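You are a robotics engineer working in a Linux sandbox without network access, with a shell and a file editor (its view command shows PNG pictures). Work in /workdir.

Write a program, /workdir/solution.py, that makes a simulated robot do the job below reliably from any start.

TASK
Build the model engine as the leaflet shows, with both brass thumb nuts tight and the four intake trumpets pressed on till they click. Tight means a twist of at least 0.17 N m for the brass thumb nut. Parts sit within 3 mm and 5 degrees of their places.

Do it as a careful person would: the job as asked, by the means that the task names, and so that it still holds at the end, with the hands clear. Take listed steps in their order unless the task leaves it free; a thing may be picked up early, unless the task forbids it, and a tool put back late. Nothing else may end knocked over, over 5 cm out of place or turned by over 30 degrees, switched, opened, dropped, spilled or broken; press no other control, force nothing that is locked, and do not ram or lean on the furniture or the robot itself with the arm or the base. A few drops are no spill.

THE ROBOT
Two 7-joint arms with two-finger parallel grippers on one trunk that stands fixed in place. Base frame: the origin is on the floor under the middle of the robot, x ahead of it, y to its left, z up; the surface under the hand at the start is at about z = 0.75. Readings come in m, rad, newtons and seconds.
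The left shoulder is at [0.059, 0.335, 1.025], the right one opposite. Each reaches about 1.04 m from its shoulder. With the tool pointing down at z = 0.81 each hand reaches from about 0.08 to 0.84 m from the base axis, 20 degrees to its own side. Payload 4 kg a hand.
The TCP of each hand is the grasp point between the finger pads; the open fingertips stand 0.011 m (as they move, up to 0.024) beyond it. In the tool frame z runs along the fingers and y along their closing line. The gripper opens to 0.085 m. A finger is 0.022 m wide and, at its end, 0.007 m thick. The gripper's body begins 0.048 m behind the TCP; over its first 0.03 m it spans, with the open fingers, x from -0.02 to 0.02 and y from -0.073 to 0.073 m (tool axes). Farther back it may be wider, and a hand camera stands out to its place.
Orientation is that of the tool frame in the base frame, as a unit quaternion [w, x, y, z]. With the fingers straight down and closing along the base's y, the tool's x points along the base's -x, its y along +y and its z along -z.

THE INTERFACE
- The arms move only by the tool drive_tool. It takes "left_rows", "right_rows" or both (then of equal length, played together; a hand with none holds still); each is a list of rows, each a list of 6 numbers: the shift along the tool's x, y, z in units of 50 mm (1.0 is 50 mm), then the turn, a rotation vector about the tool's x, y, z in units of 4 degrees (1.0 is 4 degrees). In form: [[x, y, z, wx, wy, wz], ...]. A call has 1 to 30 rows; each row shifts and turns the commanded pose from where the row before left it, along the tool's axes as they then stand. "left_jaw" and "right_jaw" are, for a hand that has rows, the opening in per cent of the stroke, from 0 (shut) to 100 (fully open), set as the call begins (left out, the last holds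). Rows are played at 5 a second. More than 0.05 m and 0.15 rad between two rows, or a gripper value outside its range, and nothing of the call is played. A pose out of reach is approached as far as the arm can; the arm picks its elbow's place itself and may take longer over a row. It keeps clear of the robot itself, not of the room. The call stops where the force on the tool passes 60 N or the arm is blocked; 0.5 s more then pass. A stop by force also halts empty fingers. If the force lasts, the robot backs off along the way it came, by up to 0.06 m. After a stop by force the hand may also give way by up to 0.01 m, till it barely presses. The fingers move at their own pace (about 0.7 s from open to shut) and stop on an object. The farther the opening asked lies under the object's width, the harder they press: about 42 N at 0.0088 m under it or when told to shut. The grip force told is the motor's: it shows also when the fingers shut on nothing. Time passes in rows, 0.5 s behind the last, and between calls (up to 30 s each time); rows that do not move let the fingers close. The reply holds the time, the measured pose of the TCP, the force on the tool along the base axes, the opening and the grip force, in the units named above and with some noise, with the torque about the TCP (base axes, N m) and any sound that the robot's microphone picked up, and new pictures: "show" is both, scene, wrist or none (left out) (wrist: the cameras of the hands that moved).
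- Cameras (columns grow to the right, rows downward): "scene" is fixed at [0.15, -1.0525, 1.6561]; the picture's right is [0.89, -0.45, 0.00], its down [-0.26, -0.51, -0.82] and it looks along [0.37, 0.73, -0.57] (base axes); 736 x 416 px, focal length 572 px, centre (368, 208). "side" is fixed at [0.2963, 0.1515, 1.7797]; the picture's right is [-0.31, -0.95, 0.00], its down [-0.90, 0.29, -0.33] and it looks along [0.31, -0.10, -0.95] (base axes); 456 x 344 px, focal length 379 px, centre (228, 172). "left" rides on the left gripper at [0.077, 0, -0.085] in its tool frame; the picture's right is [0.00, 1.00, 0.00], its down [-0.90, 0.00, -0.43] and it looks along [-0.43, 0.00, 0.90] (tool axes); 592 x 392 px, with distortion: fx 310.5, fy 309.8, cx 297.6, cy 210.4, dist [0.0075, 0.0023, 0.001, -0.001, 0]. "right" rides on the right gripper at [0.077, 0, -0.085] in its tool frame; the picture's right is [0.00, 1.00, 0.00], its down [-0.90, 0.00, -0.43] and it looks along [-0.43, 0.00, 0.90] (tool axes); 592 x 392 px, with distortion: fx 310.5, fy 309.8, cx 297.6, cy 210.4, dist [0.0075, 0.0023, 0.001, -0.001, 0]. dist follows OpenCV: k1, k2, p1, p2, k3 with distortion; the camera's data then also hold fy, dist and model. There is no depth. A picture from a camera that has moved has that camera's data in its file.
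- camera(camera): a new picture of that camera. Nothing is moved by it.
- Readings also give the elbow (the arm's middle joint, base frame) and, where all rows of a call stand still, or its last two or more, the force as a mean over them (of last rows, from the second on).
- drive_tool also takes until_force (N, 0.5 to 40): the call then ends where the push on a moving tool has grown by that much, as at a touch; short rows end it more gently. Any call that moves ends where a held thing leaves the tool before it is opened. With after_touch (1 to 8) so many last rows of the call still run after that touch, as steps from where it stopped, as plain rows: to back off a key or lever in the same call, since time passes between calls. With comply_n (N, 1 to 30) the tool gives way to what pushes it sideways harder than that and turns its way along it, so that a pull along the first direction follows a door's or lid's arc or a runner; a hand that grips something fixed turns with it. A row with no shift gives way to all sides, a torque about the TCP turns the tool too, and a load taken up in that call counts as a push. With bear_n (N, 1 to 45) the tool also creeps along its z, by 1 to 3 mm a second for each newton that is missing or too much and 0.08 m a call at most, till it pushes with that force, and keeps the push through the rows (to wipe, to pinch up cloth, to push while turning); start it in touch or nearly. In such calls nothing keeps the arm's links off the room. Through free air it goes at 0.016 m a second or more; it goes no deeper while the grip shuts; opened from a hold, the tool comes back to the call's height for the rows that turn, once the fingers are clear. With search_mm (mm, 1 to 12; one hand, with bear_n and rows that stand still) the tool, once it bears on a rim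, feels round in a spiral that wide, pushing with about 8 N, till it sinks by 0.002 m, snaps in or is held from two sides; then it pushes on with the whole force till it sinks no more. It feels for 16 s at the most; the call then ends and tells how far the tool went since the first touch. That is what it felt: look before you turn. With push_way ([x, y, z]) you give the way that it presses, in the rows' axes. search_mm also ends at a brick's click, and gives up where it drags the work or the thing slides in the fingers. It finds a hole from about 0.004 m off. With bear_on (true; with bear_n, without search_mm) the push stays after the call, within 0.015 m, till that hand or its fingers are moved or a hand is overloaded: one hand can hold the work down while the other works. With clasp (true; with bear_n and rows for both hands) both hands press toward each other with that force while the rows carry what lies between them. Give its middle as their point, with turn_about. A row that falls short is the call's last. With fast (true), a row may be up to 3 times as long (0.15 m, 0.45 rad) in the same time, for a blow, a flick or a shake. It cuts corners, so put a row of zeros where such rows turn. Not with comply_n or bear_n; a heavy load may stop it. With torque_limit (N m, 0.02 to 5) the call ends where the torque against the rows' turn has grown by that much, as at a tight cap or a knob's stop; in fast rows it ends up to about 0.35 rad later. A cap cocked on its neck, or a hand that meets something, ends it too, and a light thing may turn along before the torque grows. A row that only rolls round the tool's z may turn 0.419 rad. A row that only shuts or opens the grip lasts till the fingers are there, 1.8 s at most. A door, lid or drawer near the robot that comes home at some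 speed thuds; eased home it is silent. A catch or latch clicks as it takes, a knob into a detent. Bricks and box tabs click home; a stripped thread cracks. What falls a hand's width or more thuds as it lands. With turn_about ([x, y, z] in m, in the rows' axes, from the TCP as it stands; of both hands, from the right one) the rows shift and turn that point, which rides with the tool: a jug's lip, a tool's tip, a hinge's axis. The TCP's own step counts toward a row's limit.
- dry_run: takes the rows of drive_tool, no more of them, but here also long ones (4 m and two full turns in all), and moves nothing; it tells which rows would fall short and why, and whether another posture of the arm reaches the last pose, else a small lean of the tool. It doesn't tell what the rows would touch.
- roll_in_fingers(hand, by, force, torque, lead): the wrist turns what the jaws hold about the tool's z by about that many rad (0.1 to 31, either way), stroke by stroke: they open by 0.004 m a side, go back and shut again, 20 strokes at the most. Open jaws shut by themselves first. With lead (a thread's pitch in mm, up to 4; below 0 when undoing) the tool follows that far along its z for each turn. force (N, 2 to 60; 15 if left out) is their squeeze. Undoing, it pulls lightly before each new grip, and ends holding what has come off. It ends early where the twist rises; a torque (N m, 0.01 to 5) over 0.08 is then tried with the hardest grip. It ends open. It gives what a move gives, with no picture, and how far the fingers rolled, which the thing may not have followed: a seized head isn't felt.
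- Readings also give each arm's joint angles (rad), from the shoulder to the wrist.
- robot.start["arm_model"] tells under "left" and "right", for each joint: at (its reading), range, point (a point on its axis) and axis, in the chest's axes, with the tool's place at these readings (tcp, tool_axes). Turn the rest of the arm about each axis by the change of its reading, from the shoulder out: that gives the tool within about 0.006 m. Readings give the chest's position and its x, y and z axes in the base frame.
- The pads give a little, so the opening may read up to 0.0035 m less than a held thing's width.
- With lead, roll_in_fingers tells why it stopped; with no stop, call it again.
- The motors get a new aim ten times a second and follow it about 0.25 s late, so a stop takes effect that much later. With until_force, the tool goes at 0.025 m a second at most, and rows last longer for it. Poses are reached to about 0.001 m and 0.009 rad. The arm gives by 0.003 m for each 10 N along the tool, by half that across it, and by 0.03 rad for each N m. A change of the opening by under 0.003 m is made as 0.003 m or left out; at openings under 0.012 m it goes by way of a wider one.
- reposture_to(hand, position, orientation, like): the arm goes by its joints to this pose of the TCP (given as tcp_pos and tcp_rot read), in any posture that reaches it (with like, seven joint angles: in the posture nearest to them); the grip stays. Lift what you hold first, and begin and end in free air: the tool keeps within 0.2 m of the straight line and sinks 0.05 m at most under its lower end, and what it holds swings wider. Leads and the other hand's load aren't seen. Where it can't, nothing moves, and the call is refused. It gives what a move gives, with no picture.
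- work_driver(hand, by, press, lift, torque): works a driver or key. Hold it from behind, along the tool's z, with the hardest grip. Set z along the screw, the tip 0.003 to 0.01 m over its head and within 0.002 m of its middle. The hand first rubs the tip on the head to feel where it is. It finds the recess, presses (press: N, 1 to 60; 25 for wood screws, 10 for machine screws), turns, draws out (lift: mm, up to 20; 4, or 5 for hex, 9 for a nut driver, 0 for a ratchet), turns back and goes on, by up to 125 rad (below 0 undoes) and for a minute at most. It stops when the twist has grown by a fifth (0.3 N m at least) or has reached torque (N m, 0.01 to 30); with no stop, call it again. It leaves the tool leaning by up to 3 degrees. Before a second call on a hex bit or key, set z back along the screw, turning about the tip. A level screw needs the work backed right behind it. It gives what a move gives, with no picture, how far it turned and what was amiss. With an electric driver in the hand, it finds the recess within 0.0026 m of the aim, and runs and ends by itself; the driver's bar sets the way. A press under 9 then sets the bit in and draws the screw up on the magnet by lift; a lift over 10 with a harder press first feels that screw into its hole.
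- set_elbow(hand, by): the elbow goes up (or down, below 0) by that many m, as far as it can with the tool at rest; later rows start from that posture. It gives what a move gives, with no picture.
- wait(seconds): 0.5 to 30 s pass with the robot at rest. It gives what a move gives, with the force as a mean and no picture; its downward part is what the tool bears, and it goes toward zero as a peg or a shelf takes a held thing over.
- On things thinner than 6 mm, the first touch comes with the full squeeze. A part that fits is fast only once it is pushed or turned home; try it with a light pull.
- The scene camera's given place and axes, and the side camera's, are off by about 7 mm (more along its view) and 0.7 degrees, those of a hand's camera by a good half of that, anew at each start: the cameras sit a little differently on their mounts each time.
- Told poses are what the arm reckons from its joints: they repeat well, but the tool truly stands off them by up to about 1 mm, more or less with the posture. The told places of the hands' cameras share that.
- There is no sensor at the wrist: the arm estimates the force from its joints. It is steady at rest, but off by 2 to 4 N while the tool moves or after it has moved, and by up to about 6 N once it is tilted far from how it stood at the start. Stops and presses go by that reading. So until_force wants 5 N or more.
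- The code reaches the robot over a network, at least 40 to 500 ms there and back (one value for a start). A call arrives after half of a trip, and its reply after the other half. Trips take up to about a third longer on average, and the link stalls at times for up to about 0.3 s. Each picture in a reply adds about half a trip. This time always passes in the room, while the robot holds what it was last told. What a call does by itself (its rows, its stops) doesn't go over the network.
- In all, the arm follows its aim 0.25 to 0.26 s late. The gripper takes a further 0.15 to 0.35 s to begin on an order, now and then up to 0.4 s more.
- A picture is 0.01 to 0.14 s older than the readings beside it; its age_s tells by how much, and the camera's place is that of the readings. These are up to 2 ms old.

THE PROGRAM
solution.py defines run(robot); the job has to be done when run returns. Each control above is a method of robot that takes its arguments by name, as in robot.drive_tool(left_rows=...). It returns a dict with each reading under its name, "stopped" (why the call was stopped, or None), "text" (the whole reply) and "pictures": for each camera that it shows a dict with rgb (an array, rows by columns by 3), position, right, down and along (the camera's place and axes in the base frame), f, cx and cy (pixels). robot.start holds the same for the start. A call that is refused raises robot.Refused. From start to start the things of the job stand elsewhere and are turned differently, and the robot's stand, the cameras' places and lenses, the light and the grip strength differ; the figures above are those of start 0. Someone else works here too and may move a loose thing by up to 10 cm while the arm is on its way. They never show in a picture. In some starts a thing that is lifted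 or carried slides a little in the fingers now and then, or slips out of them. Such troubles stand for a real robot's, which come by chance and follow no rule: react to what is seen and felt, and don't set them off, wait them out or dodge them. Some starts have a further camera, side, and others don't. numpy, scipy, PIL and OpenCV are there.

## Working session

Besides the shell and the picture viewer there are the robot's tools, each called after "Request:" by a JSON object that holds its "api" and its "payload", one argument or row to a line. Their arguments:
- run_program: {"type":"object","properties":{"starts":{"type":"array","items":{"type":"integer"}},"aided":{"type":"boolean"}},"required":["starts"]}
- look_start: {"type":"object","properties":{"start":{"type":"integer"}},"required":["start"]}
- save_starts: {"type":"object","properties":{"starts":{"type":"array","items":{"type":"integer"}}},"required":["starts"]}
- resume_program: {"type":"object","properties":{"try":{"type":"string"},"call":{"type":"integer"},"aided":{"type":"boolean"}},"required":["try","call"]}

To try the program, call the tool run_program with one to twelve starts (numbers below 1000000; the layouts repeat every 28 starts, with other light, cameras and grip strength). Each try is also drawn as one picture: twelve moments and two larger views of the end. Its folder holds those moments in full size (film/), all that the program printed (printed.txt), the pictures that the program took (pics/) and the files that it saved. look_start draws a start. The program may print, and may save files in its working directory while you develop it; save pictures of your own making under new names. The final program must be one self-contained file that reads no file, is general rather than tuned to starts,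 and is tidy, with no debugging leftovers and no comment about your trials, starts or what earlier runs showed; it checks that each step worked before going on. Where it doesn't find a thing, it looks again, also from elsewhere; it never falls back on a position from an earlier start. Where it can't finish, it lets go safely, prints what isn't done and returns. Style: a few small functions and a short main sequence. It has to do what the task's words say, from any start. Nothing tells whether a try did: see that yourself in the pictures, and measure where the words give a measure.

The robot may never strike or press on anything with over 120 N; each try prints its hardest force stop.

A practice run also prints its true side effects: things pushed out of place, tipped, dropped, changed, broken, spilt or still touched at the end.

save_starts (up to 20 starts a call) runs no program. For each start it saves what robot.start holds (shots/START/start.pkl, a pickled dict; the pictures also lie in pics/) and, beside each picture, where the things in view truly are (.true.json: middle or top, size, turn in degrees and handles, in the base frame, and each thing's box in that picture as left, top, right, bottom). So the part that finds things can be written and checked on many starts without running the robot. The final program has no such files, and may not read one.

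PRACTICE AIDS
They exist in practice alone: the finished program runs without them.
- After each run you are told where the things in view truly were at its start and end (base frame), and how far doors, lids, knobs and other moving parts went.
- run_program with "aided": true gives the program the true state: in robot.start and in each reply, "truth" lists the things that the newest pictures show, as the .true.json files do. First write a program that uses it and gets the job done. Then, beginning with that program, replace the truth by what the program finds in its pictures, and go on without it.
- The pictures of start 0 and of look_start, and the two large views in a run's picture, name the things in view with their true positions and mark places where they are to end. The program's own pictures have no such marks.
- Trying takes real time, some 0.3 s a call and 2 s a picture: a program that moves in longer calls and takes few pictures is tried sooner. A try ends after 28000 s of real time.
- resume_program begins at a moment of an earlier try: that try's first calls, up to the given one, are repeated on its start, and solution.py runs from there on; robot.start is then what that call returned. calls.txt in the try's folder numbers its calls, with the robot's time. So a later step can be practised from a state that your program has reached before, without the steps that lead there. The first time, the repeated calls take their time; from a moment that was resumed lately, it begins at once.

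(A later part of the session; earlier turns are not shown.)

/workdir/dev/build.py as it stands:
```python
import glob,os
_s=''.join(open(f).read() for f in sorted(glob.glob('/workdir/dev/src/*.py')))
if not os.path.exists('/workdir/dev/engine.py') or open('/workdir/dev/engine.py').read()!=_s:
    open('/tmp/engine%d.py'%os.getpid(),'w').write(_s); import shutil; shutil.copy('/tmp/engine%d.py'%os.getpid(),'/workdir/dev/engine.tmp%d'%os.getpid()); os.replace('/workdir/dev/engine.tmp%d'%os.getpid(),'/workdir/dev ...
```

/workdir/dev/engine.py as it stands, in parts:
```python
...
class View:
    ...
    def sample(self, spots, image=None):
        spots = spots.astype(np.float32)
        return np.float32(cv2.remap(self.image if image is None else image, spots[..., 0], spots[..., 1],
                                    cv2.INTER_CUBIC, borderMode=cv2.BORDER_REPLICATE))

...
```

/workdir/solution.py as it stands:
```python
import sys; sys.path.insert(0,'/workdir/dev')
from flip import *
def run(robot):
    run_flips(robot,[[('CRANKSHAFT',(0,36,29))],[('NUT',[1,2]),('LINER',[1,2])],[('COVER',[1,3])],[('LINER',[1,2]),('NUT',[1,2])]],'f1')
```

Request:
{"api": "run_program", "payload": {
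  "starts": [171,155,154,164],
  "aided": true
}}

```text
start 171: the program ran to its end; ended at 315 s after 96 calls; force stops 0; side effects: none; picture: runs/042_start171/film.png
truly, at the start (base frame, m): engine crankcase middle [0.595, 0.07, 0.82], turned -90.0 degrees; crankshaft middle [0.742, -0.039, 0.773], turned -94.0 degrees; cylinder block middle [0.588, 0.31, 0.77], turned -85.0 degrees; cylinder liner middle [0.46, 0.23, 0.764], turned -41.0 degrees; cylinder liner middle [0.684, 0.294, 0.764], turned 137.0 degrees; cylinder liner middle [0.436, 0.157, 0.764], turned 114.0 degrees; cylinder liner middle [0.583, -0.076, 0.764], turned 180.0 degrees; cylinder head middle [0.563, -0.194, 0.767], turned -91.0 degrees; camshaft middle [0.508, 0.076, 0.757], turned 69.0 degrees; cam cover middle [0.76, 0.292, 0.762], turned -93.0 degrees; brass thumb nut middle [0.455, -0.09, 0.757], turned 167.0 degrees; brass thumb nut middle [0.636, -0.253, 0.757], turned 67.0 degrees; intake trumpet middle [0.635, -0.069, 0.771], turned -90.0 degrees; intake trumpet middle [0.424, 0.093, 0.76], turned 139.0 degrees; intake trumpet middle [0.646, -0.16, 0.76], turned 48.0 degrees; intake trumpet middle [0.711, -0.167, 0.76], turned 13.0 degrees
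truly, at the end (base frame, m): engine crankcase middle [0.595, 0.07, 0.82], turned -90.0 degrees; crankshaft middle [0.595, 0.071, 0.789], turned -90.0 degrees; cylinder block middle [0.588, 0.31, 0.77], turned -85.0 degrees; cylinder liner middle [0.46, 0.23, 0.764], turned -41.0 degrees; cylinder liner middle [0.684, 0.294, 0.764], turned 137.0 degrees; cylinder liner middle [0.436, 0.157, 0.764], turned 114.0 degrees; cylinder liner middle [0.583, -0.076, 0.764], turned 180.0 degrees; cylinder head middle [0.563, -0.194, 0.767], turned -91.0 degrees; camshaft middle [0.508, 0.076, 0.757], turned 69.0 degrees; cam cover middle [0.76, 0.292, 0.762], turned -93.0 degrees; brass thumb nut middle [0.455, -0.09, 0.757], turned 167.0 degrees; brass thumb nut middle [0.636, -0.253, 0.757], turned 67.0 degrees; intake trumpet middle [0.635, -0.069, 0.771], turned -90.0 degrees; intake trumpet middle [0.424, 0.093, 0.76], turned 139.0 degrees; intake trumpet middle [0.646, -0.16, 0.76], turned 48.0 degrees; intake trumpet middle [0.711, -0.167, 0.76], turned 13.0 degrees

start 155: the program ran to its end; ended at 383 s after 145 calls; force stops 0; side effects: none; picture: runs/042_start155/film.png
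truly, at the start (base frame, m): engine crankcase middle [0.492, 0.024, 0.82], turned 1.0 degrees; crankshaft middle [0.702, -0.015, 0.775], turned -101.0 degrees; cylinder block middle [0.42, 0.245, 0.77], turned 44.0 degrees; cylinder liner middle [0.818, 0.303, 0.764], turned -115.0 degrees; cylinder liner middle [0.541, 0.188, 0.764], turned -100.0 degrees; cylinder liner middle [0.547, -0.079, 0.764], turned -164.0 degrees; cylinder liner middle [0.658, 0.126, 0.764], turned 5.0 degrees; cylinder head middle [0.631, -0.201, 0.767], turned -37.0 degrees; camshaft middle [0.651, 0.204, 0.757], turned 74.0 degrees; cam cover middle [0.72, 0.23, 0.762], turned -90.0 degrees; brass thumb nut middle [0.757, -0.235, 0.757], turned 146.0 degrees; brass thumb nut middle [0.412, -0.069, 0.757], turned 29.0 degrees; intake trumpet middle [0.579, 0.127, 0.76], turned -100.0 degrees; intake trumpet middle [0.506, -0.154, 0.76], turned 99.0 degrees; intake trumpet middle [0.415, -0.214, 0.76], turned 100.0 degrees; intake trumpet middle [0.449, -0.318, 0.76], turned 48.0 degrees
truly, at the end (base frame, m): engine crankcase middle [0.492, 0.024, 0.82], turned 1.0 degrees; crankshaft middle [0.702, -0.015, 0.775], turned -101.0 degrees; cylinder block middle [0.42, 0.245, 0.77], turned 44.0 degrees; cylinder liner middle [0.818, 0.303, 0.764], turned -115.0 degrees; cylinder liner middle [0.541, 0.188, 0.764], turned -100.0 degrees; cylinder liner middle [0.547, -0.079, 0.764], turned -164.0 degrees; cylinder liner middle [0.521, -0.26, 0.764], turned -152.0 degrees; cylinder head middle [0.631, -0.201, 0.767], turned -37.0 degrees; camshaft middle [0.651, 0.204, 0.757], turned 74.0 degrees; cam cover middle [0.72, 0.23, 0.762], turned -90.0 degrees; brass thumb nut middle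 [0.48, -0.079, 0.757], turned 94.0 degrees; brass thumb nut middle [0.412, -0.069, 0.757], turned 29.0 degrees; intake trumpet middle [0.579, 0.127, 0.76], turned -100.0 degrees; intake trumpet middle [0.506, -0.154, 0.76], turned 99.0 degrees; intake trumpet middle [0.415, -0.214, 0.76], turned 100.0 degrees; intake trumpet middle [0.449, -0.318, 0.76], turned 48.0 degrees

start 154: the program ran to its end; ended at 387 s after 125 calls; force stops 0; side effects: none; picture: runs/042_start154/film.png
truly, at the start (base frame, m): engine crankcase middle [0.595, 0.02, 0.82], turned -90.0 degrees; crankshaft middle [0.735, 0.037, 0.775], turned -89.0 degrees; cylinder block middle [0.415, 0.093, 0.77], turned 81.0 degrees; cylinder liner middle [0.778, 0.279, 0.764], turned 148.0 degrees; cylinder liner middle [0.619, -0.124, 0.764], turned -21.0 degrees; cylinder liner middle [0.623, 0.323, 0.764], turned 68.0 degrees; cylinder liner middle [0.575, 0.184, 0.764], turned 18.0 degrees; cylinder head middle [0.464, -0.193, 0.767], turned 148.0 degrees; camshaft middle [0.576, 0.273, 0.757], turned -81.0 degrees; cam cover middle [0.694, 0.24, 0.762], turned -94.0 degrees; brass thumb nut middle [0.835, -0.25, 0.757], turned 48.0 degrees; brass thumb nut middle [0.485, 0.055, 0.757], turned -38.0 degrees; intake trumpet middle [0.502, -0.048, 0.76], turned 37.0 degrees; intake trumpet middle [0.697, -0.175, 0.76], turned -116.0 degrees; intake trumpet middle [0.495, -0.29, 0.76], turned -102.0 degrees; intake trumpet middle [0.607, -0.29, 0.76], turned -9.0 degrees
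truly, at the end (base frame, m): engine crankcase middle [0.595, 0.02, 0.82], turned -90.0 degrees; crankshaft middle [0.735, 0.037, 0.775], turned -89.0 degrees; cylinder block middle [0.415, 0.093, 0.77], turned 81.0 degrees; cylinder liner middle [0.778, 0.279, 0.764], turned 148.0 degrees; cylinder liner middle [0.619, -0.124, 0.764], turned -21.0 degrees; cylinder liner middle [0.623, 0.323, 0.764], turned 68.0 degrees; cylinder liner middle [0.38, -0.28, 0.764], turned -31.0 degrees; cylinder head middle [0.464, -0.193, 0.767], turned 148.0 degrees; camshaft middle [0.576, 0.273, 0.757], turned -81.0 degrees; cam cover middle [0.694, 0.24, 0.762], turned -94.0 degrees; brass thumb nut middle [0.835, -0.25, 0.757], turned 48.0 degrees; brass thumb nut middle [0.379, -0.061, 0.757], turned 42.0 degrees; intake trumpet middle [0.502, -0.048, 0.76], turned 37.0 degrees; intake trumpet middle [0.697, -0.175, 0.76], turned -116.0 degrees; intake trumpet middle [0.495, -0.29, 0.76], turned -102.0 degrees; intake trumpet middle [0.607, -0.29, 0.76], turned -9.0 degrees

start 164: the program ran to its end; ended at 214 s after 78 calls; force stops 0; side effects: none; picture: runs/042_start164/film.png
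truly, at the start (base frame, m): engine crankcase middle [0.595, 0.051, 0.82], turned -90.0 degrees; crankshaft middle [0.76, 0.08, 0.775], turned -87.0 degrees; cylinder block middle [0.604, 0.268, 0.77], turned 75.0 degrees; cylinder liner middle [0.441, 0.228, 0.764], turned -148.0 degrees; cylinder liner middle [0.491, 0.299, 0.764], turned -139.0 degrees; cylinder liner middle [0.445, 0.411, 0.764], turned 175.0 degrees; cylinder liner middle [0.471, 0.058, 0.764], turned 34.0 degrees; cylinder head middle [0.566, -0.153, 0.767], turned -88.0 degrees; camshaft middle [0.66, -0.202, 0.757], turned -126.0 degrees; cam cover middle [0.712, 0.32, 0.762], turned -112.0 degrees; brass thumb nut middle [0.724, -0.098, 0.757], turned -177.0 degrees; brass thumb nut middle [0.749, -0.046, 0.757], turned 143.0 degrees; intake trumpet middle [0.466, -0.042, 0.76], turned 94.0 degrees; intake trumpet middle [0.401, -0.175, 0.76], turned -111.0 degrees; intake trumpet middle [0.65, -0.098, 0.76], turned -101.0 degrees; intake trumpet middle [0.494, -0.092, 0.76], turned 72.0 degrees
truly, at the end (base frame, m): engine crankcase middle [0.595, 0.051, 0.82], turned -90.0 degrees; crankshaft middle [0.76, 0.08, 0.775], turned -87.0 degrees; cylinder block middle [0.604, 0.268, 0.77], turned 75.0 degrees; cylinder liner middle [0.441, 0.228, 0.764], turned -148.0 degrees; cylinder liner middle [0.491, 0.299, 0.764], turned -139.0 degrees; cylinder liner middle [0.445, 0.411, 0.764], turned 175.0 degrees; cylinder liner middle [0.471, 0.058, 0.764], turned 34.0 degrees; cylinder head middle [0.566, -0.153, 0.767], turned -88.0 degrees; camshaft middle [0.66, -0.202, 0.757], turned -126.0 degrees; cam cover middle [0.381, 0.08, 0.762], turned 60.0 degrees; brass thumb nut middle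 [0.724, -0.098, 0.757], turned -177.0 degrees; brass thumb nut middle [0.749, -0.046, 0.757], turned 143.0 degrees; intake trumpet middle [0.466, -0.042, 0.76], turned 94.0 degrees; intake trumpet middle [0.401, -0.175, 0.76], turned -111.0 degrees; intake trumpet middle [0.65, -0.098, 0.76], turned -101.0 degrees; intake trumpet middle [0.494, -0.092, 0.76], turned 72.0 degrees
```

```bash
cd /workdir; for s in 171 155 154 164; do echo "== $s"; grep -v " eng \|held \|lower left" runs/042_start$s/log.txt | cut -c1-190; done
```

```text
== 171
   9   24 LOCATE 25s engine [594.9 69.9 -89.9] {'block': 1, 'cover': 1, ' head': 1, 'shaft': 2, ' rest': 1, 'b nut': 2, 'umpet': 4, 'liner': 4}
   9   24 SCENARIO 0 [('CRANKSHAFT', (0, 36, 29))]
  11   57 PLAN crankshaft r cost 3 from [742.3 -38.7 22.5] tilt 17 -> stage1 [630.9 69.9] tilt 14 w24 0.3s J56 [17.8 76.2]
  12   61   spot 20/20/18/18/10/10/10/10 m 13 [0.1 0.0 -0.2 0.0 0.0 -0.1]
  26  123   took w 24.0
  30  132 SET UP CRANKSHAFT
  39  148 LOCATE 39s engine [595.0 69.8 -89.9] {'block': 1, 'cover': 1, ' head': 1, 'shaft': 2, ' rest': 1, 'b nut': 2, 'umpet': 4, 'liner': 4}
  39  148    FOUND [631.6 71.7 779.3] lie 0
  39  148    TRUE [632.0  71.0 780.0] -90.0 23
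  41  182 PLAN crankshaft l cost 13 from [631.6 71.7 29.3] tilt 0 -> PUSH [-0.5 119.9] tilt 0 w0 9.7s J56 [20.8 72.8]
  47  202 PRINT Trouble: the crankshaft had to be pushed out of a tight spot
  56  221 LOCATE 37s engine [594.9 69.9 -89.9] {'block': 1, 'cover': 1, ' head': 1, 'shaft': 2, ' rest': 1, 'b nut': 2, 'umpet': 4, 'liner': 4}
  56  221    FOUND [632.6 200.5 764.8] lie 0
  56  221    TRUE [632.0  71.0 780.0] -90.0 23
  56  221    TRUE [631.0 197.0 773.0] -89.0 24
  58  255 PLAN crankshaft l cost 8 from [632.6 200.5 14.8] tilt 5 -> seat tilt 10 w24 1.0s J56 [23.6 72.8]
  59  259   spot 22/22/19/19/25/25/19/19 m 9 [-3.0 -0.9 0.3 -0.1 -0.0 -0.6]
  63  266   took w 23.2
  74  284   NOT SEATED 4.1 crankshaft 14/15/27 [5.3 0.5 14.3 -0.0 -0.6 -0.1] 0.55
  80  292   TOOK BACK
  92  308   SEATED 0.6 crankshaft 15/8/23 [-0.2 0.0 2.2 0.0 -0.7 -0.1] 0.49
  92  308 RESULT True
  96  315 END
== 155
   8   14 LOCATE 24s engine [493.0 24.7 0.6] {'block': 1, 'cover': 1, ' head': 1, 'shaft': 2, ' rest': 1, 'b nut': 2, 'umpet': 4, 'liner': 4}
   8   14 SCENARIO 1 [('NUT', [1, 2]), ('LINER', [1, 2])]
  10   47 PLAN thumb nut r cost 52 from [758.6 -234.2 -0.1] tilt 50 -> stage1 [515.0 -251.3] tilt 40 w25 0.5s J56 [16.5 76.0]
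  11   53   spot 10/10/11/11/75/75/9/9 m 0 [-0.2 -1.6 0.0 0.0 -0.0 0.2]
  16   60   took w 25.2
  22   72 PLAN thumb nut r cost 28 from [515.0 -251.3 12.4] tilt 50 -> stage2 [520.0 -260.0] tilt 40 w25 0.0s J56 [-38.0 85.2]
  23   77   spot 4/4/28/28/17/17/-4/-4 m 0 [0.0 15.8 -0.1 5.9 -0.0 -0.0]
  24   77 PLAN thumb nut r cost 26 from [528.7 -243.4 12.4] tilt 50 -> stage2 [520.0 -260.0] tilt 40 w25 0.0s J56 [29.8 38.8]
  25   80   spot 44/44/44/44/29/29/16/16 m 6 [0.0 1.7 -0.1 -5.6 0.0 0.0]
  29   87   took w 25.2
  35  100 SET UP NUT
  44  118 LOCATE 33s engine [492.7 24.6 0.7] {'block': 1, 'cover': 1, ' head': 1, 'shaft': 2, ' rest': 1, 'b nut': 2, 'umpet': 4, 'liner': 4}
  44  118    FOUND [413.1 -68.4 750.0] lie 0
  44  118    FOUND [521.8 -258.3 764.8] lie 2
  44  118    TRUE [ 521.0 -259.0  757.0] -65.0 180
  44  118    TRUE [412.0 -69.0 757.0] 29.0 0
  46  152 PLAN thumb nut r cost 48 from [521.8 -258.3 14.8] tilt 40 -> stage1 [405.0 -148.7] tilt 50 w25 1.8s J56 [21.3 77.5]
  47  157   spot 10/10/15/15/57/57/20/20 m 15 [0.4 -1.0 -0.0 0.0 -0.0 -0.0]
  51  163   took w 24.7
  58  175 PLAN thumb nut r cost 27 from [405.0 -148.7 12.4] tilt 40 -> stage0 [480.0 -80.0] tilt 50 w25 0.9s J56 [-4.7 56.2]
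  59  181   spot 1/1/0/0/37/37/21/21 m 17 [-0.0 0.4 -0.5 -0.5 0.0 0.0]
  64  188   took w 25.2
  71  200 PLAN thumb nut r cost 2 from [480.0 -80.0 0.0] tilt 0 -> seat tilt 0 w25 0.4s J56 [20.0 45.3]
  71  200 RIGHTED NUT
  71  200    TRUE [ 522.0 -259.0  758.0] -65.0 180
  71  200    TRUE [412.0 -69.0 757.0] 29.0 0
  71  200    TRUE [ 521.0 -259.0  813.0] -65.0 180
  71  200    TRUE [ 400.0 -141.0  799.0] 28.0 90
  71  200    TRUE [ 401.0 -141.0  788.0] 30.0 90
  71  200    TRUE [ 401.0 -142.0  763.0] 31.0 90
  71  200    TRUE [ 401.0 -142.0  818.0] 31.0 90
  71  200    TRUE [479.0 -79.0 794.0] 94.0 1
  71  200    TRUE [480.0 -79.0 783.0] 94.0 1
  71  200    TRUE [480.0 -79.0 757.0] 94.0 0
  72  200 PLAN cylinder liner r cost 52 from [658.8 127.2 -0.1] tilt 40 -> stage1 [513.0 -247.9] tilt 45 w24 0.8s J56 [20.0 45.3]
  74  211   spot 10/10/2/2/24/24/10/10 m -3 [-0.3 -1.0 -0.0 -0.0 -0.0 0.3]
  80  220   took w 23.3
  88  236 PLAN cylinder liner r cost 29 from [513.0 -247.9 9.9] tilt 45 -> stage2 [520.0 -260.0] tilt 50 w20 0.1s J56 [23.6 82.6]
  89  241   spot 21/21/3/3/0/0/12/12 m 0 [-0.1 -1.2 -1.0 0.5 0.0 -0.0]
  96  250   took w 19.7
 102  264 SET UP LINER
 112  287 LOCATE 35s engine [492.9 24.6 0.4] {'block': 1, 'cover': 1, ' head': 1, 'shaft': 2, ' rest': 1, 'b nut': 2, 'umpet': 4, 'liner': 4}
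 112  287    FOUND [547.5 -78.5 750.0] lie 0
 112  287    FOUND [541.5 188.8 750.0] lie 0
 112  287    FOUND [818.7 303.5 750.3] lie 0
 112  287    FOUND [521.0 -259.3 777.9] lie 2
 112  287    TRUE [818.0 303.0 764.0] -115.0 0
 112  287    TRUE [541.0 188.0 764.0] -100.0 0
 112  287    TRUE [547.0 -79.0 764.0] -164.0 0
 112  287    TRUE [ 520.0 -259.0  764.0] 2.0 180
 114  321 PLAN cylinder liner r cost 48 from [521.0 -259.3 27.9] tilt 40 -> stage1 [407.0 -152.1] tilt 55 w20 1.7s J56 [63.8 99.7]
 115  325   spot 14/14/38/38/42/42/6/6 m -4 [-0.5 0.2 -0.0 0.0 0.0 0.0]
 123  336   took w 19.2
 129  346 PLAN cylinder liner r cost 26 from [407.0 -152.1 9.9] tilt 35 -> stage0 [520.0 -260.0] tilt 50 w24 0.7s J56 [37.5 67.9]
 130  352   spot 18/18/10/10/9/9/9/9 m -2 [0.1 -0.1 0.3 -0.3 -0.0 0.0]
 134  359   took w 24.0
 141  373 PLAN cylinder liner r cost 3 from [520.0 -260.0 0.0] tilt 10 -> seat tilt 10 w24 0.3s J56 [53.8 74.9]
 141  373 RIGHTED LINER
 141  373    TRUE [818.0 303.0 764.0] -115.0 0
 141  373    TRUE [541.0 188.0 764.0] -100.0 0
 141  373    TRUE [547.0 -79.0 764.0] -164.0 0
 141  373    TRUE [ 521.0 -260.0  764.0] -152.0 0
 141  373    TRUE [ 521.0 -259.0  819.0] 1.0 180
 141  373    TRUE [ 398.0 -137.0  795.0] 31.0 85
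 141  373    TRUE [ 400.0 -140.0  786.0] 31.0 85
 141  373    TRUE [ 400.0 -140.0  761.0] 30.0 85
 141  373    TRUE [ 400.0 -141.0  816.0] 30.0 85
 141  373    TRUE [ 514.0 -255.0  823.0] -148.0 3
 141  373    TRUE [ 519.0 -259.0  798.0] -153.0 2
 141  373    TRUE [ 520.0 -259.0  789.0] -152.0 2
 145  383 END
== 154
   8   19 LOCATE 26s engine [596.0 20.1 -90.0] {'block': 1, 'cover': 1, ' head': 1, 'shaft': 2, ' rest': 1, 'b nut': 2, 'umpet': 4, 'liner': 4}
   8   19 SCENARIO 3 [('LINER', [1, 2]), ('NUT', [1, 2])]
  10   53 PLAN cylinder liner r cost 53 from [575.4 184.7 -0.0] tilt 40 -> stage1 [373.0 -47.9] tilt 45 w24 0.8s J56 [26.5 79.0]
  11   57   spot 9/9/3/3/55/55/9/9 m -3 [0.2 -0.0 -0.0 0.0 0.0 0.0]
  14   64   took w 23.0
  20   76 PLAN cylinder liner r cost 31 from [373.0 -47.9 9.9] tilt 45 -> stage2 [380.0 -280.0] tilt 50 w20 0.1s J56 [9.7 43.0]
  21   82   spot 8/8/6/6/3/3/12/12 m -1 [-0.0 1.2 -1.2 0.9 0.0 -0.1]
  25   90   took w 20.2
  30  102 SET UP LINER
  39  124 LOCATE 36s engine [595.9 20.2 -90.0] {'block': 1, 'cover': 1, ' head': 1, 'shaft': 2, ' rest': 1, 'b nut': 2, 'umpet': 4, 'liner': 4}
  39  124    FOUND [620.1 -124.0 749.6] lie 0
  39  124    FOUND [623.7 323.4 750.7] lie 0
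  39  124    FOUND [778.3 279.7 750.1] lie 0
  39  124    FOUND [379.8 -280.4 777.9] lie 2
  39  124    TRUE [778.0 279.0 764.0] 148.0 0
  39  124    TRUE [ 619.0 -124.0  764.0] -21.0 0
  39  124    TRUE [623.0 323.0 764.0] 68.0 0
  39  124    TRUE [ 379.0 -280.0  764.0] 46.0 180
  41  159 PLAN cylinder liner r cost 52 from [379.8 -280.4 27.9] tilt 40 -> stage1 [547.0 -152.1] tilt 55 w20 2.2s J56 [57.3 94.8]
  42  164   spot 13/13/9/9/49/49/3/3 m -8 [-0.5 0.3 0.0 -0.0 -0.0 0.0]
  49  175   took w 20.2
  56  189 PLAN cylinder liner r cost 25 from [547.0 -152.1 9.9] tilt 35 -> stage0 [380.0 -280.0] tilt 50 w24 0.6s J56 [31.6 83.9]
  57  195   spot 44/44/13/13/7/7/3/3 m -9 [0.1 -0.5 0.8 -0.2 0.0 0.0]
  61  204   took w 23.0
  67  216 PLAN cylinder liner r cost 3 from [380.0 -280.0 0.0] tilt 10 -> seat tilt 10 w24 0.2s J56 [42.6 54.9]
  67  216 RIGHTED LINER
  67  216    TRUE [778.0 279.0 764.0] 148.0 0
  67  216    TRUE [ 619.0 -124.0  764.0] -21.0 0
  67  216    TRUE [623.0 323.0 764.0] 68.0 0
  67  216    TRUE [ 380.0 -280.0  764.0] -31.0 0
  67  216    TRUE [ 378.0 -281.0  820.0] 46.0 180
  67  216    TRUE [ 538.0 -140.0  796.0] 27.0 85
  67  216    TRUE [ 539.0 -140.0  787.0] 28.0 85
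  67  216    TRUE [ 540.0 -140.0  761.0] 28.0 86
  67  216    TRUE [ 540.0 -141.0  817.0] 28.0 86
  67  216    TRUE [ 379.0 -280.0  799.0] -30.0 1
  67  216    TRUE [ 379.0 -280.0  789.0] -31.0 1
  68  216 PLAN thumb nut r cost 57 from [486.2 54.9 -0.1] tilt 50 -> stage1 [545.0 -148.7] tilt 40 w25 0.5s J56 [42.6 54.9]
  69  223   spot 6/6/1/1/72/72/6/6 m 0 [-0.4 -0.1 0.0 0.0 0.0 -0.2]
  72  230   took w 24.8
  78  242 PLAN thumb nut r cost 29 from [545.0 -148.7 12.4] tilt 50 -> stage2 [380.0 -60.0] tilt 40 w25 0.0s J56 [70.5 87.3]
  79  248   spot 5/5/8/8/27/27/6/6 m 0 [0.0 -5.5 -2.2 -0.4 -0.0 0.0]
  84  258   took w 24.5
  89  270 SET UP NUT
  98  293 LOCATE 34s engine [595.8 20.2 -90.0] {'block': 1, 'cover': 1, ' head': 1, 'shaft': 2, ' rest': 1, 'umpet': 4, 'b nut': 2, 'liner': 4}
  98  293    FOUND [380.7 -60.8 764.9] lie 2
  98  293    FOUND [835.9 -250.0 749.8] lie 0
 100  327 PLAN thumb nut r cost 54 from [380.7 -60.8 14.9] tilt 50 -> stage1 [535.0 -131.3] tilt 40 w25 1.8s J56 [53.3 91.6]
 101  332   spot 11/11/2/2/61/61/-1/-1 m 0 [-0.1 -0.7 -0.0 -0.0 0.0 -1.1]
 105  341   took w 25.2
 111  353 PLAN thumb nut r cost 29 from [535.0 -131.3 12.4] tilt 50 -> stage0 [380.0 -60.0] tilt 40 w25 0.6s J56 [65.7 81.9]
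 112  360   spot 12/12/10/10/26/26/2/2 m 0 [-0.0 -2.0 1.3 1.6 0.0 0.0]
 116  368   took w 24.8
 123  384 PLAN thumb nut l cost 3 from [380.0 -60.0 0.0] tilt 0 -> seat tilt 0 w25 0.1s J56 [8.0 72.5]
 123  384 RIGHTED NUT
 123  384    TRUE [ 835.0 -250.0  757.0] 48.0 0
 123  384    TRUE [379.0 -61.0 757.0] 42.0 0
 123  384    TRUE [379.0 -61.0 812.0] 45.0 180
 123  384    TRUE [ 538.0 -139.0  798.0] 30.0 90
 123  384    TRUE [ 538.0 -138.0  788.0] 30.0 90
 123  384    TRUE [ 536.0 -140.0  762.0] 30.0 90
 123  384    TRUE [ 536.0 -141.0  817.0] 30.0 90
 123  384    TRUE [377.0 -61.0 792.0] 42.0 1
 123  384    TRUE [379.0 -61.0 783.0] 42.0 1
 125  387 END
== 164
   8   13 LOCATE 25s engine [596.0 50.7 -90.3] {'block': 1, 'cover': 1, ' head': 1, 'shaft': 2, ' rest': 1, 'umpet': 4, 'b nut': 2, 'liner': 4}
   8   13 SCENARIO 2 [('COVER', [1, 3])]
  10   47 PLAN cam cover l cost 70 from [713.1 319.3 0.1] tilt 40 -> stage1 [386.0 150.4] tilt 50 w35 0.1s J56 [22.3 73.1]
  12   56   spot 49/49/59/59/68/68/48/48 m 44 [0.0 2.5 -0.0 -0.0 -0.0 0.2]
  16   62   took w 33.9
  23   76 PLAN cam cover l cost 36 from [386.0 150.4 78.0] tilt 50 -> stage3 [380.0 80.0] tilt 40 w35 0.0s J56 [43.2 79.2]
  25   84   spot 27/27/-2/-2/39/39/44/44 m 49 [0.1 -1.1 9.5 -10.0 0.0 -0.0]
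  26   84 PLAN cam cover l cost 36 from [380.3 142.8 77.9] tilt 50 -> stage3 [380.0 80.0] tilt 40 w35 0.0s J56 [-47.7 81.3]
  27   86   spot 63/63/0/0/39/39/44/44 m 48 [0.2 0.4 -0.4 6.7 -0.0 -0.0]
  32   93   took w 33.9
  38  106 SET UP COVER
  47  124 LOCATE 36s engine [595.8 50.8 -90.2] {'block': 1, 'cover': 1, ' head': 1, 'shaft': 2, ' rest': 1, 'b nut': 2, 'umpet': 4, 'liner': 4}
  47  124    FOUND [381.4 78.8 773.8] lie 3
  47  124    TRUE [381.0  80.0 762.0] 60.0 180
  49  158 PLAN cam cover l cost 63 from [381.4 78.8 23.8] tilt 50 -> stage1 [374.0 269.6] tilt 40 w35 3.8s J56 [18.2 71.4]
  50  162   spot 43/43/30/30/85/85/58/58 m 64 [2.2 -1.3 0.0 0.0 0.0 0.1]
  55  169   took w 33.9
  61  179 PLAN cam cover l cost 31 from [374.0 269.6 78.0] tilt 40 -> stage0 [380.0 80.0] tilt 50 w35 1.8s J56 [48.2 56.7]
  63  188   spot 55/55/79/79/48/48/44/44 m 46 [0.1 -3.1 -3.5 -6.5 -0.0 0.0]
  67  195   took w 33.9
  74  208 PLAN cam cover l cost 2 from [380.0 80.0 0.0] tilt 0 -> seat tilt 0 w35 0.1s J56 [-33.6 54.9]
  74  208 RIGHTED COVER
  74  208    TRUE [381.0  80.0 762.0] 60.0 0
  74  208    TRUE [379.0  80.0 823.0] 60.0 1
  74  208    TRUE [381.0 280.0 861.0] -28.0 90
  74  208    TRUE [381.0 279.0 853.0] 76.0 90
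  74  208    TRUE [381.0 277.0 828.0] 66.0 90
  74  208    TRUE [381.0 278.0 883.0] -1.0 90
  74  208    TRUE [380.0  80.0 797.0] 60.0 1
  74  208    TRUE [381.0  80.0 790.0] 60.0 1
  78  214 END
```

```bash
cd /workdir; sed -n 1,16p runs/042_start171/calls.txt | cut -c1-300; ls runs/042_start171/pics | head; cat runs/042_start171/pics/$(ls runs/042_start171/pics | grep json | tail -1) | head -c 900; du -sh runs; df -h /workdir | tail -1; cat dev/rec.py | head -24
```

```text
1 1.5 s drive_tool
2 9.3 s reposture_to
3 10.1 s drive_tool
4 13.6 s drive_tool
5 15.8 s drive_tool
6 17.8 s drive_tool
7 19.3 s drive_tool
8 21.6 s drive_tool
9 23.6 s drive_tool
10 56.9 s drive_tool
11 57.0 s dry_run
12 61.4 s drive_tool
13 65.0 s drive_tool
14 65.8 s drive_tool
15 66.6 s drive_tool
16 67.8 s drive_tool
000_left.json
000_left.png
000_right.json
000_right.png
000_scene.json
000_scene.png
000_side.json
000_side.png
005_left.json
005_left.png
{"position": [0.5952, -0.0241, 0.9484], "right": [-1.0, 0.0004, 0.0008], "down": [0.0008, 0.8036, 0.5952], "along": [-0.0004, 0.5952, -0.8036], "f": 310.5, "cx": 297.6, "cy": 210.4, "fy": 309.8, "dist": [0.0075, 0.0023, 0.001, -0.001, 0], "model": "radial", "age_s": 0.03}6.9G	runs
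/dev/vda        252G  8.5G   73G  11% /
"""dev recorder: wraps the robot, keeps every call and reply (pictures as png)"""
import pickle,cv2,numpy as np,time
def pack(r):
    r=dict(r); r['pictures']={k:{**p,'rgb':cv2.imencode('.png',p['rgb'],[cv2.IMWRITE_PNG_COMPRESSION,1])[1].tobytes()} for k,p in (r.get('pictures') or {}).items() if k in('left','right')}; return r
def unpack(r):
    r=dict(r); r['pictures']={k:{**p,'rgb':cv2.imdecode(np.frombuffer(p['rgb'],np.uint8),1)} for k,p in r['pictures'].items()}; return r
class Rec:
    def __init__(s,robot,n=0):
        s.r=robot; s.start=robot.start; s.Refused=robot.Refused; s.n=n; s.f=open('calls.pkl','wb'); pickle.dump((n,'start',{},pack(robot.start)),s.f); s.last=robot.start; s.truth={}; s.hook=None
    def __getattr__(s,k):
        def call(**kw):
            r=getattr(s.r,k)(**kw); s.n+=1; pickle.dump((s.n,k,kw,pack(r)),s.f); s.f.flush()
            if k!='dry_run': s.last=r
            if r.get('truth'): s.truth=r['truth']
            if s.hook: s.hook(k,kw,r)
            return r
        return call
def read(d):
    out=[]
    with open(d+'/calls.pkl','rb') as f:
        while True:
            try: out.append(pickle.load(f))
            except (EOFError,pickle.UnpicklingError): return out
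def state(b,E):
```

```bash
cd /workdir/dev; python build.py; awk 'length>120{print FILENAME": "FNR": "length}' src/*.py; rm -rf src_043; cp -r src src_043; cp engine.py ../solution.py; grep -n "open(\|import " ../solution.py; python - <<'EOF'
import random
random.seed(20261226); S=random.sample(range(1000,1000000),36); print(S); print([s%28 for s in S])
open('/workdir/dev/final_starts.txt','w').write(str(S))
EOF
```

```text
6:import re
7:from collections import Counter
8:from contextlib import suppress
9:from dataclasses import dataclass, field, replace
10:from functools import cached_property, lru_cache
11:from itertools import product, takewhile
13:import cv2
14:import numpy as np
15:from numpy.linalg import inv, norm
16:from scipy.ndimage import maximum_filter1d
17:from scipy.spatial import KDTree
18:from scipy.spatial.transform import Rotation
[168850, 683169, 740718, 893491, 816745, 846104, 116115, 452259, 315222, 840185, 547124, 679833, 426442, 82424, 214012, 103792, 397739, 925259, 902521, 928677, 632297, 956079, 970735, 820505, 47729, 630316, 485850, 863661, 431128, 948143, 877835, 739769, 464541, 10793, 916213, 440468]
[10, 25, 6, 11, 13, 0, 27, 3, 26, 17, 4, 21, 2, 20, 8, 24, 27, 27, 25, 1, 1, 19, 3, 21, 17, 8, 22, 1, 12, 7, 7, 9, 21, 13, 25, 0]
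```

Request:
{"api": "run_program", "payload": {
  "starts": [168850,683169,740718,893491,816745,846104]
}}

```text
start 168850: the program ran to its end; ended at 851 s after 302 calls; force stops 0; side effects: none; picture: runs/043_start168850/film.png
truly, at the start (base frame, m): engine crankcase middle [0.614, 0.03, 0.82], turned -88.0 degrees; crankshaft middle [0.737, 0.02, 0.775], turned -90.0 degrees; cylinder block middle [0.594, 0.256, 0.77], turned -95.0 degrees; cylinder liner middle [0.656, 0.267, 0.764], turned -104.0 degrees; cylinder liner middle [0.485, 0.068, 0.764], turned -70.0 degrees; cylinder liner middle [0.681, -0.125, 0.764], turned 109.0 degrees; cylinder liner middle [0.387, 0.225, 0.764], turned -60.0 degrees; cylinder head middle [0.488, -0.223, 0.767], turned -5.0 degrees; camshaft middle [0.777, -0.235, 0.757], turned -11.0 degrees; cam cover middle [0.725, 0.225, 0.762], turned -83.0 degrees; brass thumb nut middle [0.442, -0.056, 0.757], turned 40.0 degrees; brass thumb nut middle [0.636, -0.3, 0.757], turned -116.0 degrees; intake trumpet middle [0.627, -0.201, 0.76], turned 123.0 degrees; intake trumpet middle [0.598, -0.137, 0.76], turned -112.0 degrees; intake trumpet middle [0.709, -0.179, 0.76], turned 8.0 degrees; intake trumpet middle [0.715, -0.293, 0.76], turned -62.0 degrees
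truly, at the end (base frame, m): engine crankcase middle [0.614, 0.03, 0.82], turned -88.0 degrees; crankshaft middle [0.614, 0.029, 0.789], turned -88.0 degrees; cylinder block middle [0.614, 0.03, 0.814], turned -88.0 degrees; cylinder liner middle [0.615, 0.016, 0.82], turned -133.0 degrees; cylinder liner middle [0.614, 0.044, 0.82], turned -76.0 degrees; cylinder liner middle [0.615, -0.012, 0.82], turned 114.0 degrees; cylinder liner middle [0.613, 0.072, 0.82], turned -74.0 degrees; cylinder head middle [0.604, 0.029, 0.851], turned -88.0 degrees; camshaft middle [0.777, -0.235, 0.757], turned -11.0 degrees; cam cover middle [0.725, 0.225, 0.762], turned -83.0 degrees; brass thumb nut middle [0.442, -0.056, 0.757], turned 40.0 degrees; brass thumb nut middle [0.636, -0.3, 0.757], turned -116.0 degrees; intake trumpet middle [0.627, -0.201, 0.76], turned 123.0 degrees; intake trumpet middle [0.598, -0.137, 0.76], turned -112.0 degrees; intake trumpet middle [0.709, -0.179, 0.76], turned 8.0 degrees; intake trumpet middle [0.715, -0.293, 0.76], turned -62.0 degrees
Trouble: the camshaft is not where it was
Trouble: the camshaft had to be pushed out of a tight spot
Trouble: the camshaft had to be pushed out of a tight spot
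Trouble: the camshaft had to be pushed out of a tight spot
Trouble: the left hand did not get where it was sent
Trouble: the camshaft had to be pushed out of a tight spot
Trouble: the right hand did not get where it was sent
Not done: camshaft, cam cover, thumb nut, thumb nut, intake trumpet, intake trumpet, intake trumpet, intake trumpet

start 683169: the program ran to its end; ended at 1189 s after 437 calls; force stops 0; side effects: none; picture: runs/043_start683169/film.png
truly, at the start (base frame, m): engine crankcase middle [0.598, -0.068, 0.82], turned 93.0 degrees; crankshaft middle [0.732, -0.178, 0.775], turned -92.0 degrees; cylinder block middle [0.491, 0.132, 0.77], turned -167.0 degrees; cylinder liner middle [0.423, 0.252, 0.764], turned -59.0 degrees; cylinder liner middle [0.648, 0.128, 0.764], turned -7.0 degrees; cylinder liner middle [0.543, -0.223, 0.764], turned 54.0 degrees; cylinder liner middle [0.846, 0.164, 0.764], turned -112.0 degrees; cylinder head middle [0.537, -0.291, 0.767], turned -177.0 degrees; camshaft middle [0.695, -0.176, 0.769], turned -92.0 degrees; cam cover middle [0.697, 0.09, 0.762], turned -90.0 degrees; brass thumb nut middle [0.837, -0.354, 0.757], turned -6.0 degrees; brass thumb nut middle [0.754, -0.433, 0.757], turned -26.0 degrees; intake trumpet middle [0.648, -0.337, 0.76], turned -17.0 degrees; intake trumpet middle [0.457, -0.035, 0.76], turned 55.0 degrees; intake trumpet middle [0.41, -0.173, 0.76], turned 40.0 degrees; intake trumpet middle [0.477, -0.192, 0.76], turned -172.0 degrees
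truly, at the end (base frame, m): engine crankcase middle [0.598, -0.068, 0.82], turned 93.0 degrees; crankshaft middle [0.598, -0.069, 0.789], turned 93.0 degrees; cylinder block middle [0.598, -0.068, 0.814], turned 93.0 degrees; cylinder liner middle [0.599, -0.082, 0.82], turned -24.0 degrees; cylinder liner middle [0.597, -0.054, 0.82], turned -98.0 degrees; cylinder liner middle [0.601, -0.11, 0.82], turned 79.0 degrees; cylinder liner middle [0.596, -0.026, 0.82], turned 156.0 degrees; cylinder head middle [0.609, -0.068, 0.85], turned 93.0 degrees; camshaft middle [0.598, -0.067, 0.864], turned -87.0 degrees; cam cover middle [0.598, -0.068, 0.866], turned -87.0 degrees; brass thumb nut middle [0.604, 0.0, 0.885], turned 55.0 degrees; brass thumb nut middle [0.592, -0.137, 0.885], turned -23.0 degrees; intake trumpet middle [0.628, -0.081, 0.875], turned 29.0 degrees; intake trumpet middle [0.625, -0.025, 0.875], turned 47.0 degrees; intake trumpet middle [0.626, -0.053, 0.875], turned 30.0 degrees; intake trumpet middle [0.63, -0.108, 0.875], turned -174.0 degrees
Trouble: the cylinder liner is not where it was
The engine is built.

start 740718: the program ran to its end; ended at 1162 s after 411 calls; force stops 0; side effects: none; picture: runs/043_start740718/film.png
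truly, at the start (base frame, m): engine crankcase middle [0.595, 0.02, 0.82], turned -90.0 degrees; crankshaft middle [0.725, -0.001, 0.775], turned -93.0 degrees; cylinder block middle [0.469, 0.156, 0.77], turned 0.0 degrees; cylinder liner middle [0.456, 0.216, 0.764], turned 99.0 degrees; cylinder liner middle [0.742, 0.121, 0.764], turned -47.0 degrees; cylinder liner middle [0.694, 0.156, 0.764], turned 92.0 degrees; cylinder liner middle [0.466, 0.076, 0.764], turned -120.0 degrees; cylinder head middle [0.569, -0.181, 0.767], turned -95.0 degrees; camshaft middle [0.391, -0.04, 0.757], turned -65.0 degrees; cam cover middle [0.657, 0.268, 0.762], turned -99.0 degrees; brass thumb nut middle [0.684, -0.133, 0.757], turned -102.0 degrees; brass thumb nut middle [0.406, -0.105, 0.757], turned 113.0 degrees; intake trumpet middle [0.725, -0.235, 0.76], turned -95.0 degrees; intake trumpet middle [0.824, -0.25, 0.76], turned 133.0 degrees; intake trumpet middle [0.48, -0.024, 0.76], turned -60.0 degrees; intake trumpet middle [0.714, -0.288, 0.76], turned 100.0 degrees
truly, at the end (base frame, m): engine crankcase middle [0.595, 0.02, 0.82], turned -90.0 degrees; crankshaft middle [0.595, 0.019, 0.789], turned -90.0 degrees; cylinder block middle [0.595, 0.02, 0.814], turned 90.0 degrees; cylinder liner middle [0.596, 0.062, 0.82], turned 75.0 degrees; cylinder liner middle [0.595, -0.022, 0.82], turned -122.0 degrees; cylinder liner middle [0.596, 0.006, 0.82], turned 74.0 degrees; cylinder liner middle [0.595, 0.034, 0.82], turned -152.0 degrees; cylinder head middle [0.585, 0.02, 0.85], turned -90.0 degrees; camshaft middle [0.595, 0.02, 0.864], turned -90.0 degrees; cam cover middle [0.595, 0.02, 0.866], turned -90.0 degrees; brass thumb nut middle [0.584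, -0.048, 0.885], turned -116.0 degrees; brass thumb nut middle [0.605, 0.088, 0.885], turned 110.0 degrees; intake trumpet middle [0.566, 0.034, 0.875], turned 150.0 degrees; intake trumpet middle [0.566, -0.022, 0.875], turned -150.0 degrees; intake trumpet middle [0.566, 0.062, 0.875], turned -32.0 degrees; intake trumpet middle [0.566, 0.006, 0.875], turned 27.0 degrees
Trouble: the fingers did not find the cylinder liner
The engine is built.

start 893491: the program ran to its end; ended at 1138 s after 419 calls; force stops 0; side effects: none; picture: runs/043_start893491/film.png
truly, at the start (base frame, m): engine crankcase middle [0.595, 0.12, 0.82], turned -90.0 degrees; crankshaft middle [0.753, 0.125, 0.775], turned -91.0 degrees; cylinder block middle [0.547, 0.365, 0.77], turned 35.0 degrees; cylinder liner middle [0.545, 0.263, 0.764], turned -83.0 degrees; cylinder liner middle [0.51, 0.133, 0.764], turned 180.0 degrees; cylinder liner middle [0.836, 0.393, 0.764], turned 125.0 degrees; cylinder liner middle [0.482, 0.218, 0.764], turned 93.0 degrees; cylinder head middle [0.639, -0.177, 0.767], turned -2.0 degrees; camshaft middle [0.666, 0.155, 0.757], turned -89.0 degrees; cam cover middle [0.69, 0.341, 0.762], turned -80.0 degrees; brass thumb nut middle [0.578, -0.038, 0.757], turned 80.0 degrees; brass thumb nut middle [0.494, -0.068, 0.757], turned -142.0 degrees; intake trumpet middle [0.829, -0.151, 0.76], turned 27.0 degrees; intake trumpet middle [0.751, -0.019, 0.76], turned -156.0 degrees; intake trumpet middle [0.693, -0.048, 0.76], turned -27.0 degrees; intake trumpet middle [0.692, -0.11, 0.76], turned -79.0 degrees
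truly, at the end (base frame, m): engine crankcase middle [0.595, 0.12, 0.82], turned -90.0 degrees; crankshaft middle [0.595, 0.119, 0.789], turned -90.0 degrees; cylinder block middle [0.596, 0.12, 0.814], turned 90.0 degrees; cylinder liner middle [0.596, 0.134, 0.82], turned -75.0 degrees; cylinder liner middle [0.596, 0.106, 0.82], turned 165.0 degrees; cylinder liner middle [0.596, 0.078, 0.82], turned 68.0 degrees; cylinder liner middle [0.596, 0.162, 0.82], turned 72.0 degrees; cylinder head middle [0.585, 0.12, 0.85], turned -90.0 degrees; camshaft middle [0.595, 0.12, 0.864], turned -90.0 degrees; cam cover middle [0.595, 0.12, 0.866], turned -90.0 degrees; brass thumb nut middle [0.585, 0.052, 0.885], turned 57.0 degrees; brass thumb nut middle [0.605, 0.188, 0.885], turned 147.0 degrees; intake trumpet middle [0.566, 0.078, 0.875], turned -176.0 degrees; intake trumpet middle [0.566, 0.134, 0.875], turned -18.0 degrees; intake trumpet middle [0.566, 0.106, 0.875], turned -134.0 degrees; intake trumpet middle [0.566, 0.162, 0.875], turned -31.0 degrees
The engine is built.

start 816745: the program ran to its end; ended at 1125 s after 431 calls; force stops 0; side effects: none; picture: runs/043_start816745/film.png
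truly, at the start (base frame, m): engine crankcase middle [0.597, -0.123, 0.82], turned 89.0 degrees; crankshaft middle [0.738, -0.061, 0.775], turned -94.0 degrees; cylinder block middle [0.555, 0.09, 0.77], turned -88.0 degrees; cylinder liner middle [0.434, 0.158, 0.764], turned -77.0 degrees; cylinder liner middle [0.604, 0.018, 0.764], turned 74.0 degrees; cylinder liner middle [0.436, -0.148, 0.764], turned 90.0 degrees; cylinder liner middle [0.672, 0.044, 0.764], turned 22.0 degrees; cylinder head middle [0.628, -0.392, 0.767], turned -178.0 degrees; camshaft middle [0.669, -0.105, 0.757], turned -90.0 degrees; cam cover middle [0.797, 0.218, 0.762], turned 77.0 degrees; brass thumb nut middle [0.437, -0.091, 0.757], turned 116.0 degrees; brass thumb nut middle [0.436, -0.277, 0.757], turned -171.0 degrees; intake trumpet middle [0.687, -0.309, 0.76], turned 128.0 degrees; intake trumpet middle [0.497, -0.042, 0.76], turned -120.0 degrees; intake trumpet middle [0.566, -0.283, 0.76], turned 24.0 degrees; intake trumpet middle [0.452, -0.363, 0.76], turned 36.0 degrees
truly, at the end (base frame, m): engine crankcase middle [0.597, -0.123, 0.82], turned 89.0 degrees; crankshaft middle [0.597, -0.123, 0.789], turned 89.0 degrees; cylinder block middle [0.597, -0.123, 0.814], turned -91.0 degrees; cylinder liner middle [0.597, -0.137, 0.82], turned -125.0 degrees; cylinder liner middle [0.597, -0.109, 0.82], turned 70.0 degrees; cylinder liner middle [0.596, -0.165, 0.82], turned 77.0 degrees; cylinder head middle [0.608, -0.123, 0.85], turned 90.0 degrees; camshaft middle [0.597, -0.123, 0.864], turned -90.0 degrees; cam cover middle [0.598, -0.123, 0.866], turned -90.0 degrees; brass thumb nut middle [0.587, -0.191, 0.885], turned 65.0 degrees; brass thumb nut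 middle [0.608, -0.055, 0.885], turned 179.0 degrees; intake trumpet middle [0.627, -0.081, 0.875], turned -148.0 degrees; intake trumpet middle [0.626, -0.137, 0.875], turned -165.0 degrees; intake trumpet middle [0.626, -0.165, 0.875], turned 13.0 degrees; intake trumpet middle [0.627, -0.109, 0.875], turned -164.0 degrees; blue servo middle [0.555, -0.51, 0.772], turned -90.0 degrees
Trouble: the fingers did not find the camshaft
The engine is built.

start 846104: the program ran to its end; ended at 1170 s after 420 calls; force stops 0; side effects: none; picture: runs/043_start846104/film.png
truly, at the start (base frame, m): engine crankcase middle [0.608, -0.101, 0.82], turned -86.0 degrees; crankshaft middle [0.742, -0.079, 0.775], turned -87.0 degrees; cylinder block middle [0.449, 0.158, 0.77], turned -156.0 degrees; cylinder liner middle [0.835, 0.236, 0.764], turned 45.0 degrees; cylinder liner middle [0.816, 0.186, 0.764], turned 139.0 degrees; cylinder liner middle [0.605, 0.067, 0.764], turned -81.0 degrees; cylinder liner middle [0.51, -0.11, 0.764], turned -155.0 degrees; cylinder head middle [0.604, -0.304, 0.767], turned -95.0 degrees; camshaft middle [0.755, -0.395, 0.757], turned -49.0 degrees; cam cover middle [0.715, 0.133, 0.762], turned -84.0 degrees; brass thumb nut middle [0.726, -0.218, 0.757], turned -43.0 degrees; brass thumb nut middle [0.45, -0.212, 0.757], turned 15.0 degrees; intake trumpet middle [0.48, 0.012, 0.76], turned -62.0 degrees; intake trumpet middle [0.727, -0.303, 0.76], turned 102.0 degrees; intake trumpet middle [0.673, -0.247, 0.76], turned 165.0 degrees; intake trumpet middle [0.796, -0.32, 0.76], turned 82.0 degrees
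truly, at the end (base frame, m): engine crankcase middle [0.608, -0.101, 0.82], turned -87.0 degrees; crankshaft middle [0.608, -0.101, 0.789], turned -86.0 degrees; cylinder block middle [0.608, -0.101, 0.814], turned 93.0 degrees; cylinder liner middle [0.611, -0.143, 0.82], turned -12.0 degrees; cylinder liner middle [0.609, -0.115, 0.82], turned 79.0 degrees; cylinder liner middle [0.607, -0.087, 0.82], turned -102.0 degrees; cylinder liner middle [0.606, -0.059, 0.82], turned -158.0 degrees; cylinder head middle [0.597, -0.102, 0.85], turned -87.0 degrees; camshaft middle [0.608, -0.102, 0.864], turned -87.0 degrees; cam cover middle [0.608, -0.102, 0.866], turned -87.0 degrees; brass thumb nut middle [0.602, -0.17, 0.885], turned -49.0 degrees; brass thumb nut middle [0.614, -0.033, 0.885], turned -9.0 degrees; intake trumpet middle [0.577, -0.061, 0.875], turned -61.0 degrees; intake trumpet middle [0.58, -0.117, 0.875], turned -148.0 degrees; intake trumpet middle [0.578, -0.089, 0.875], turned -148.0 degrees; intake trumpet middle [0.582, -0.145, 0.875], turned -132.0 degrees
The engine is built.
```

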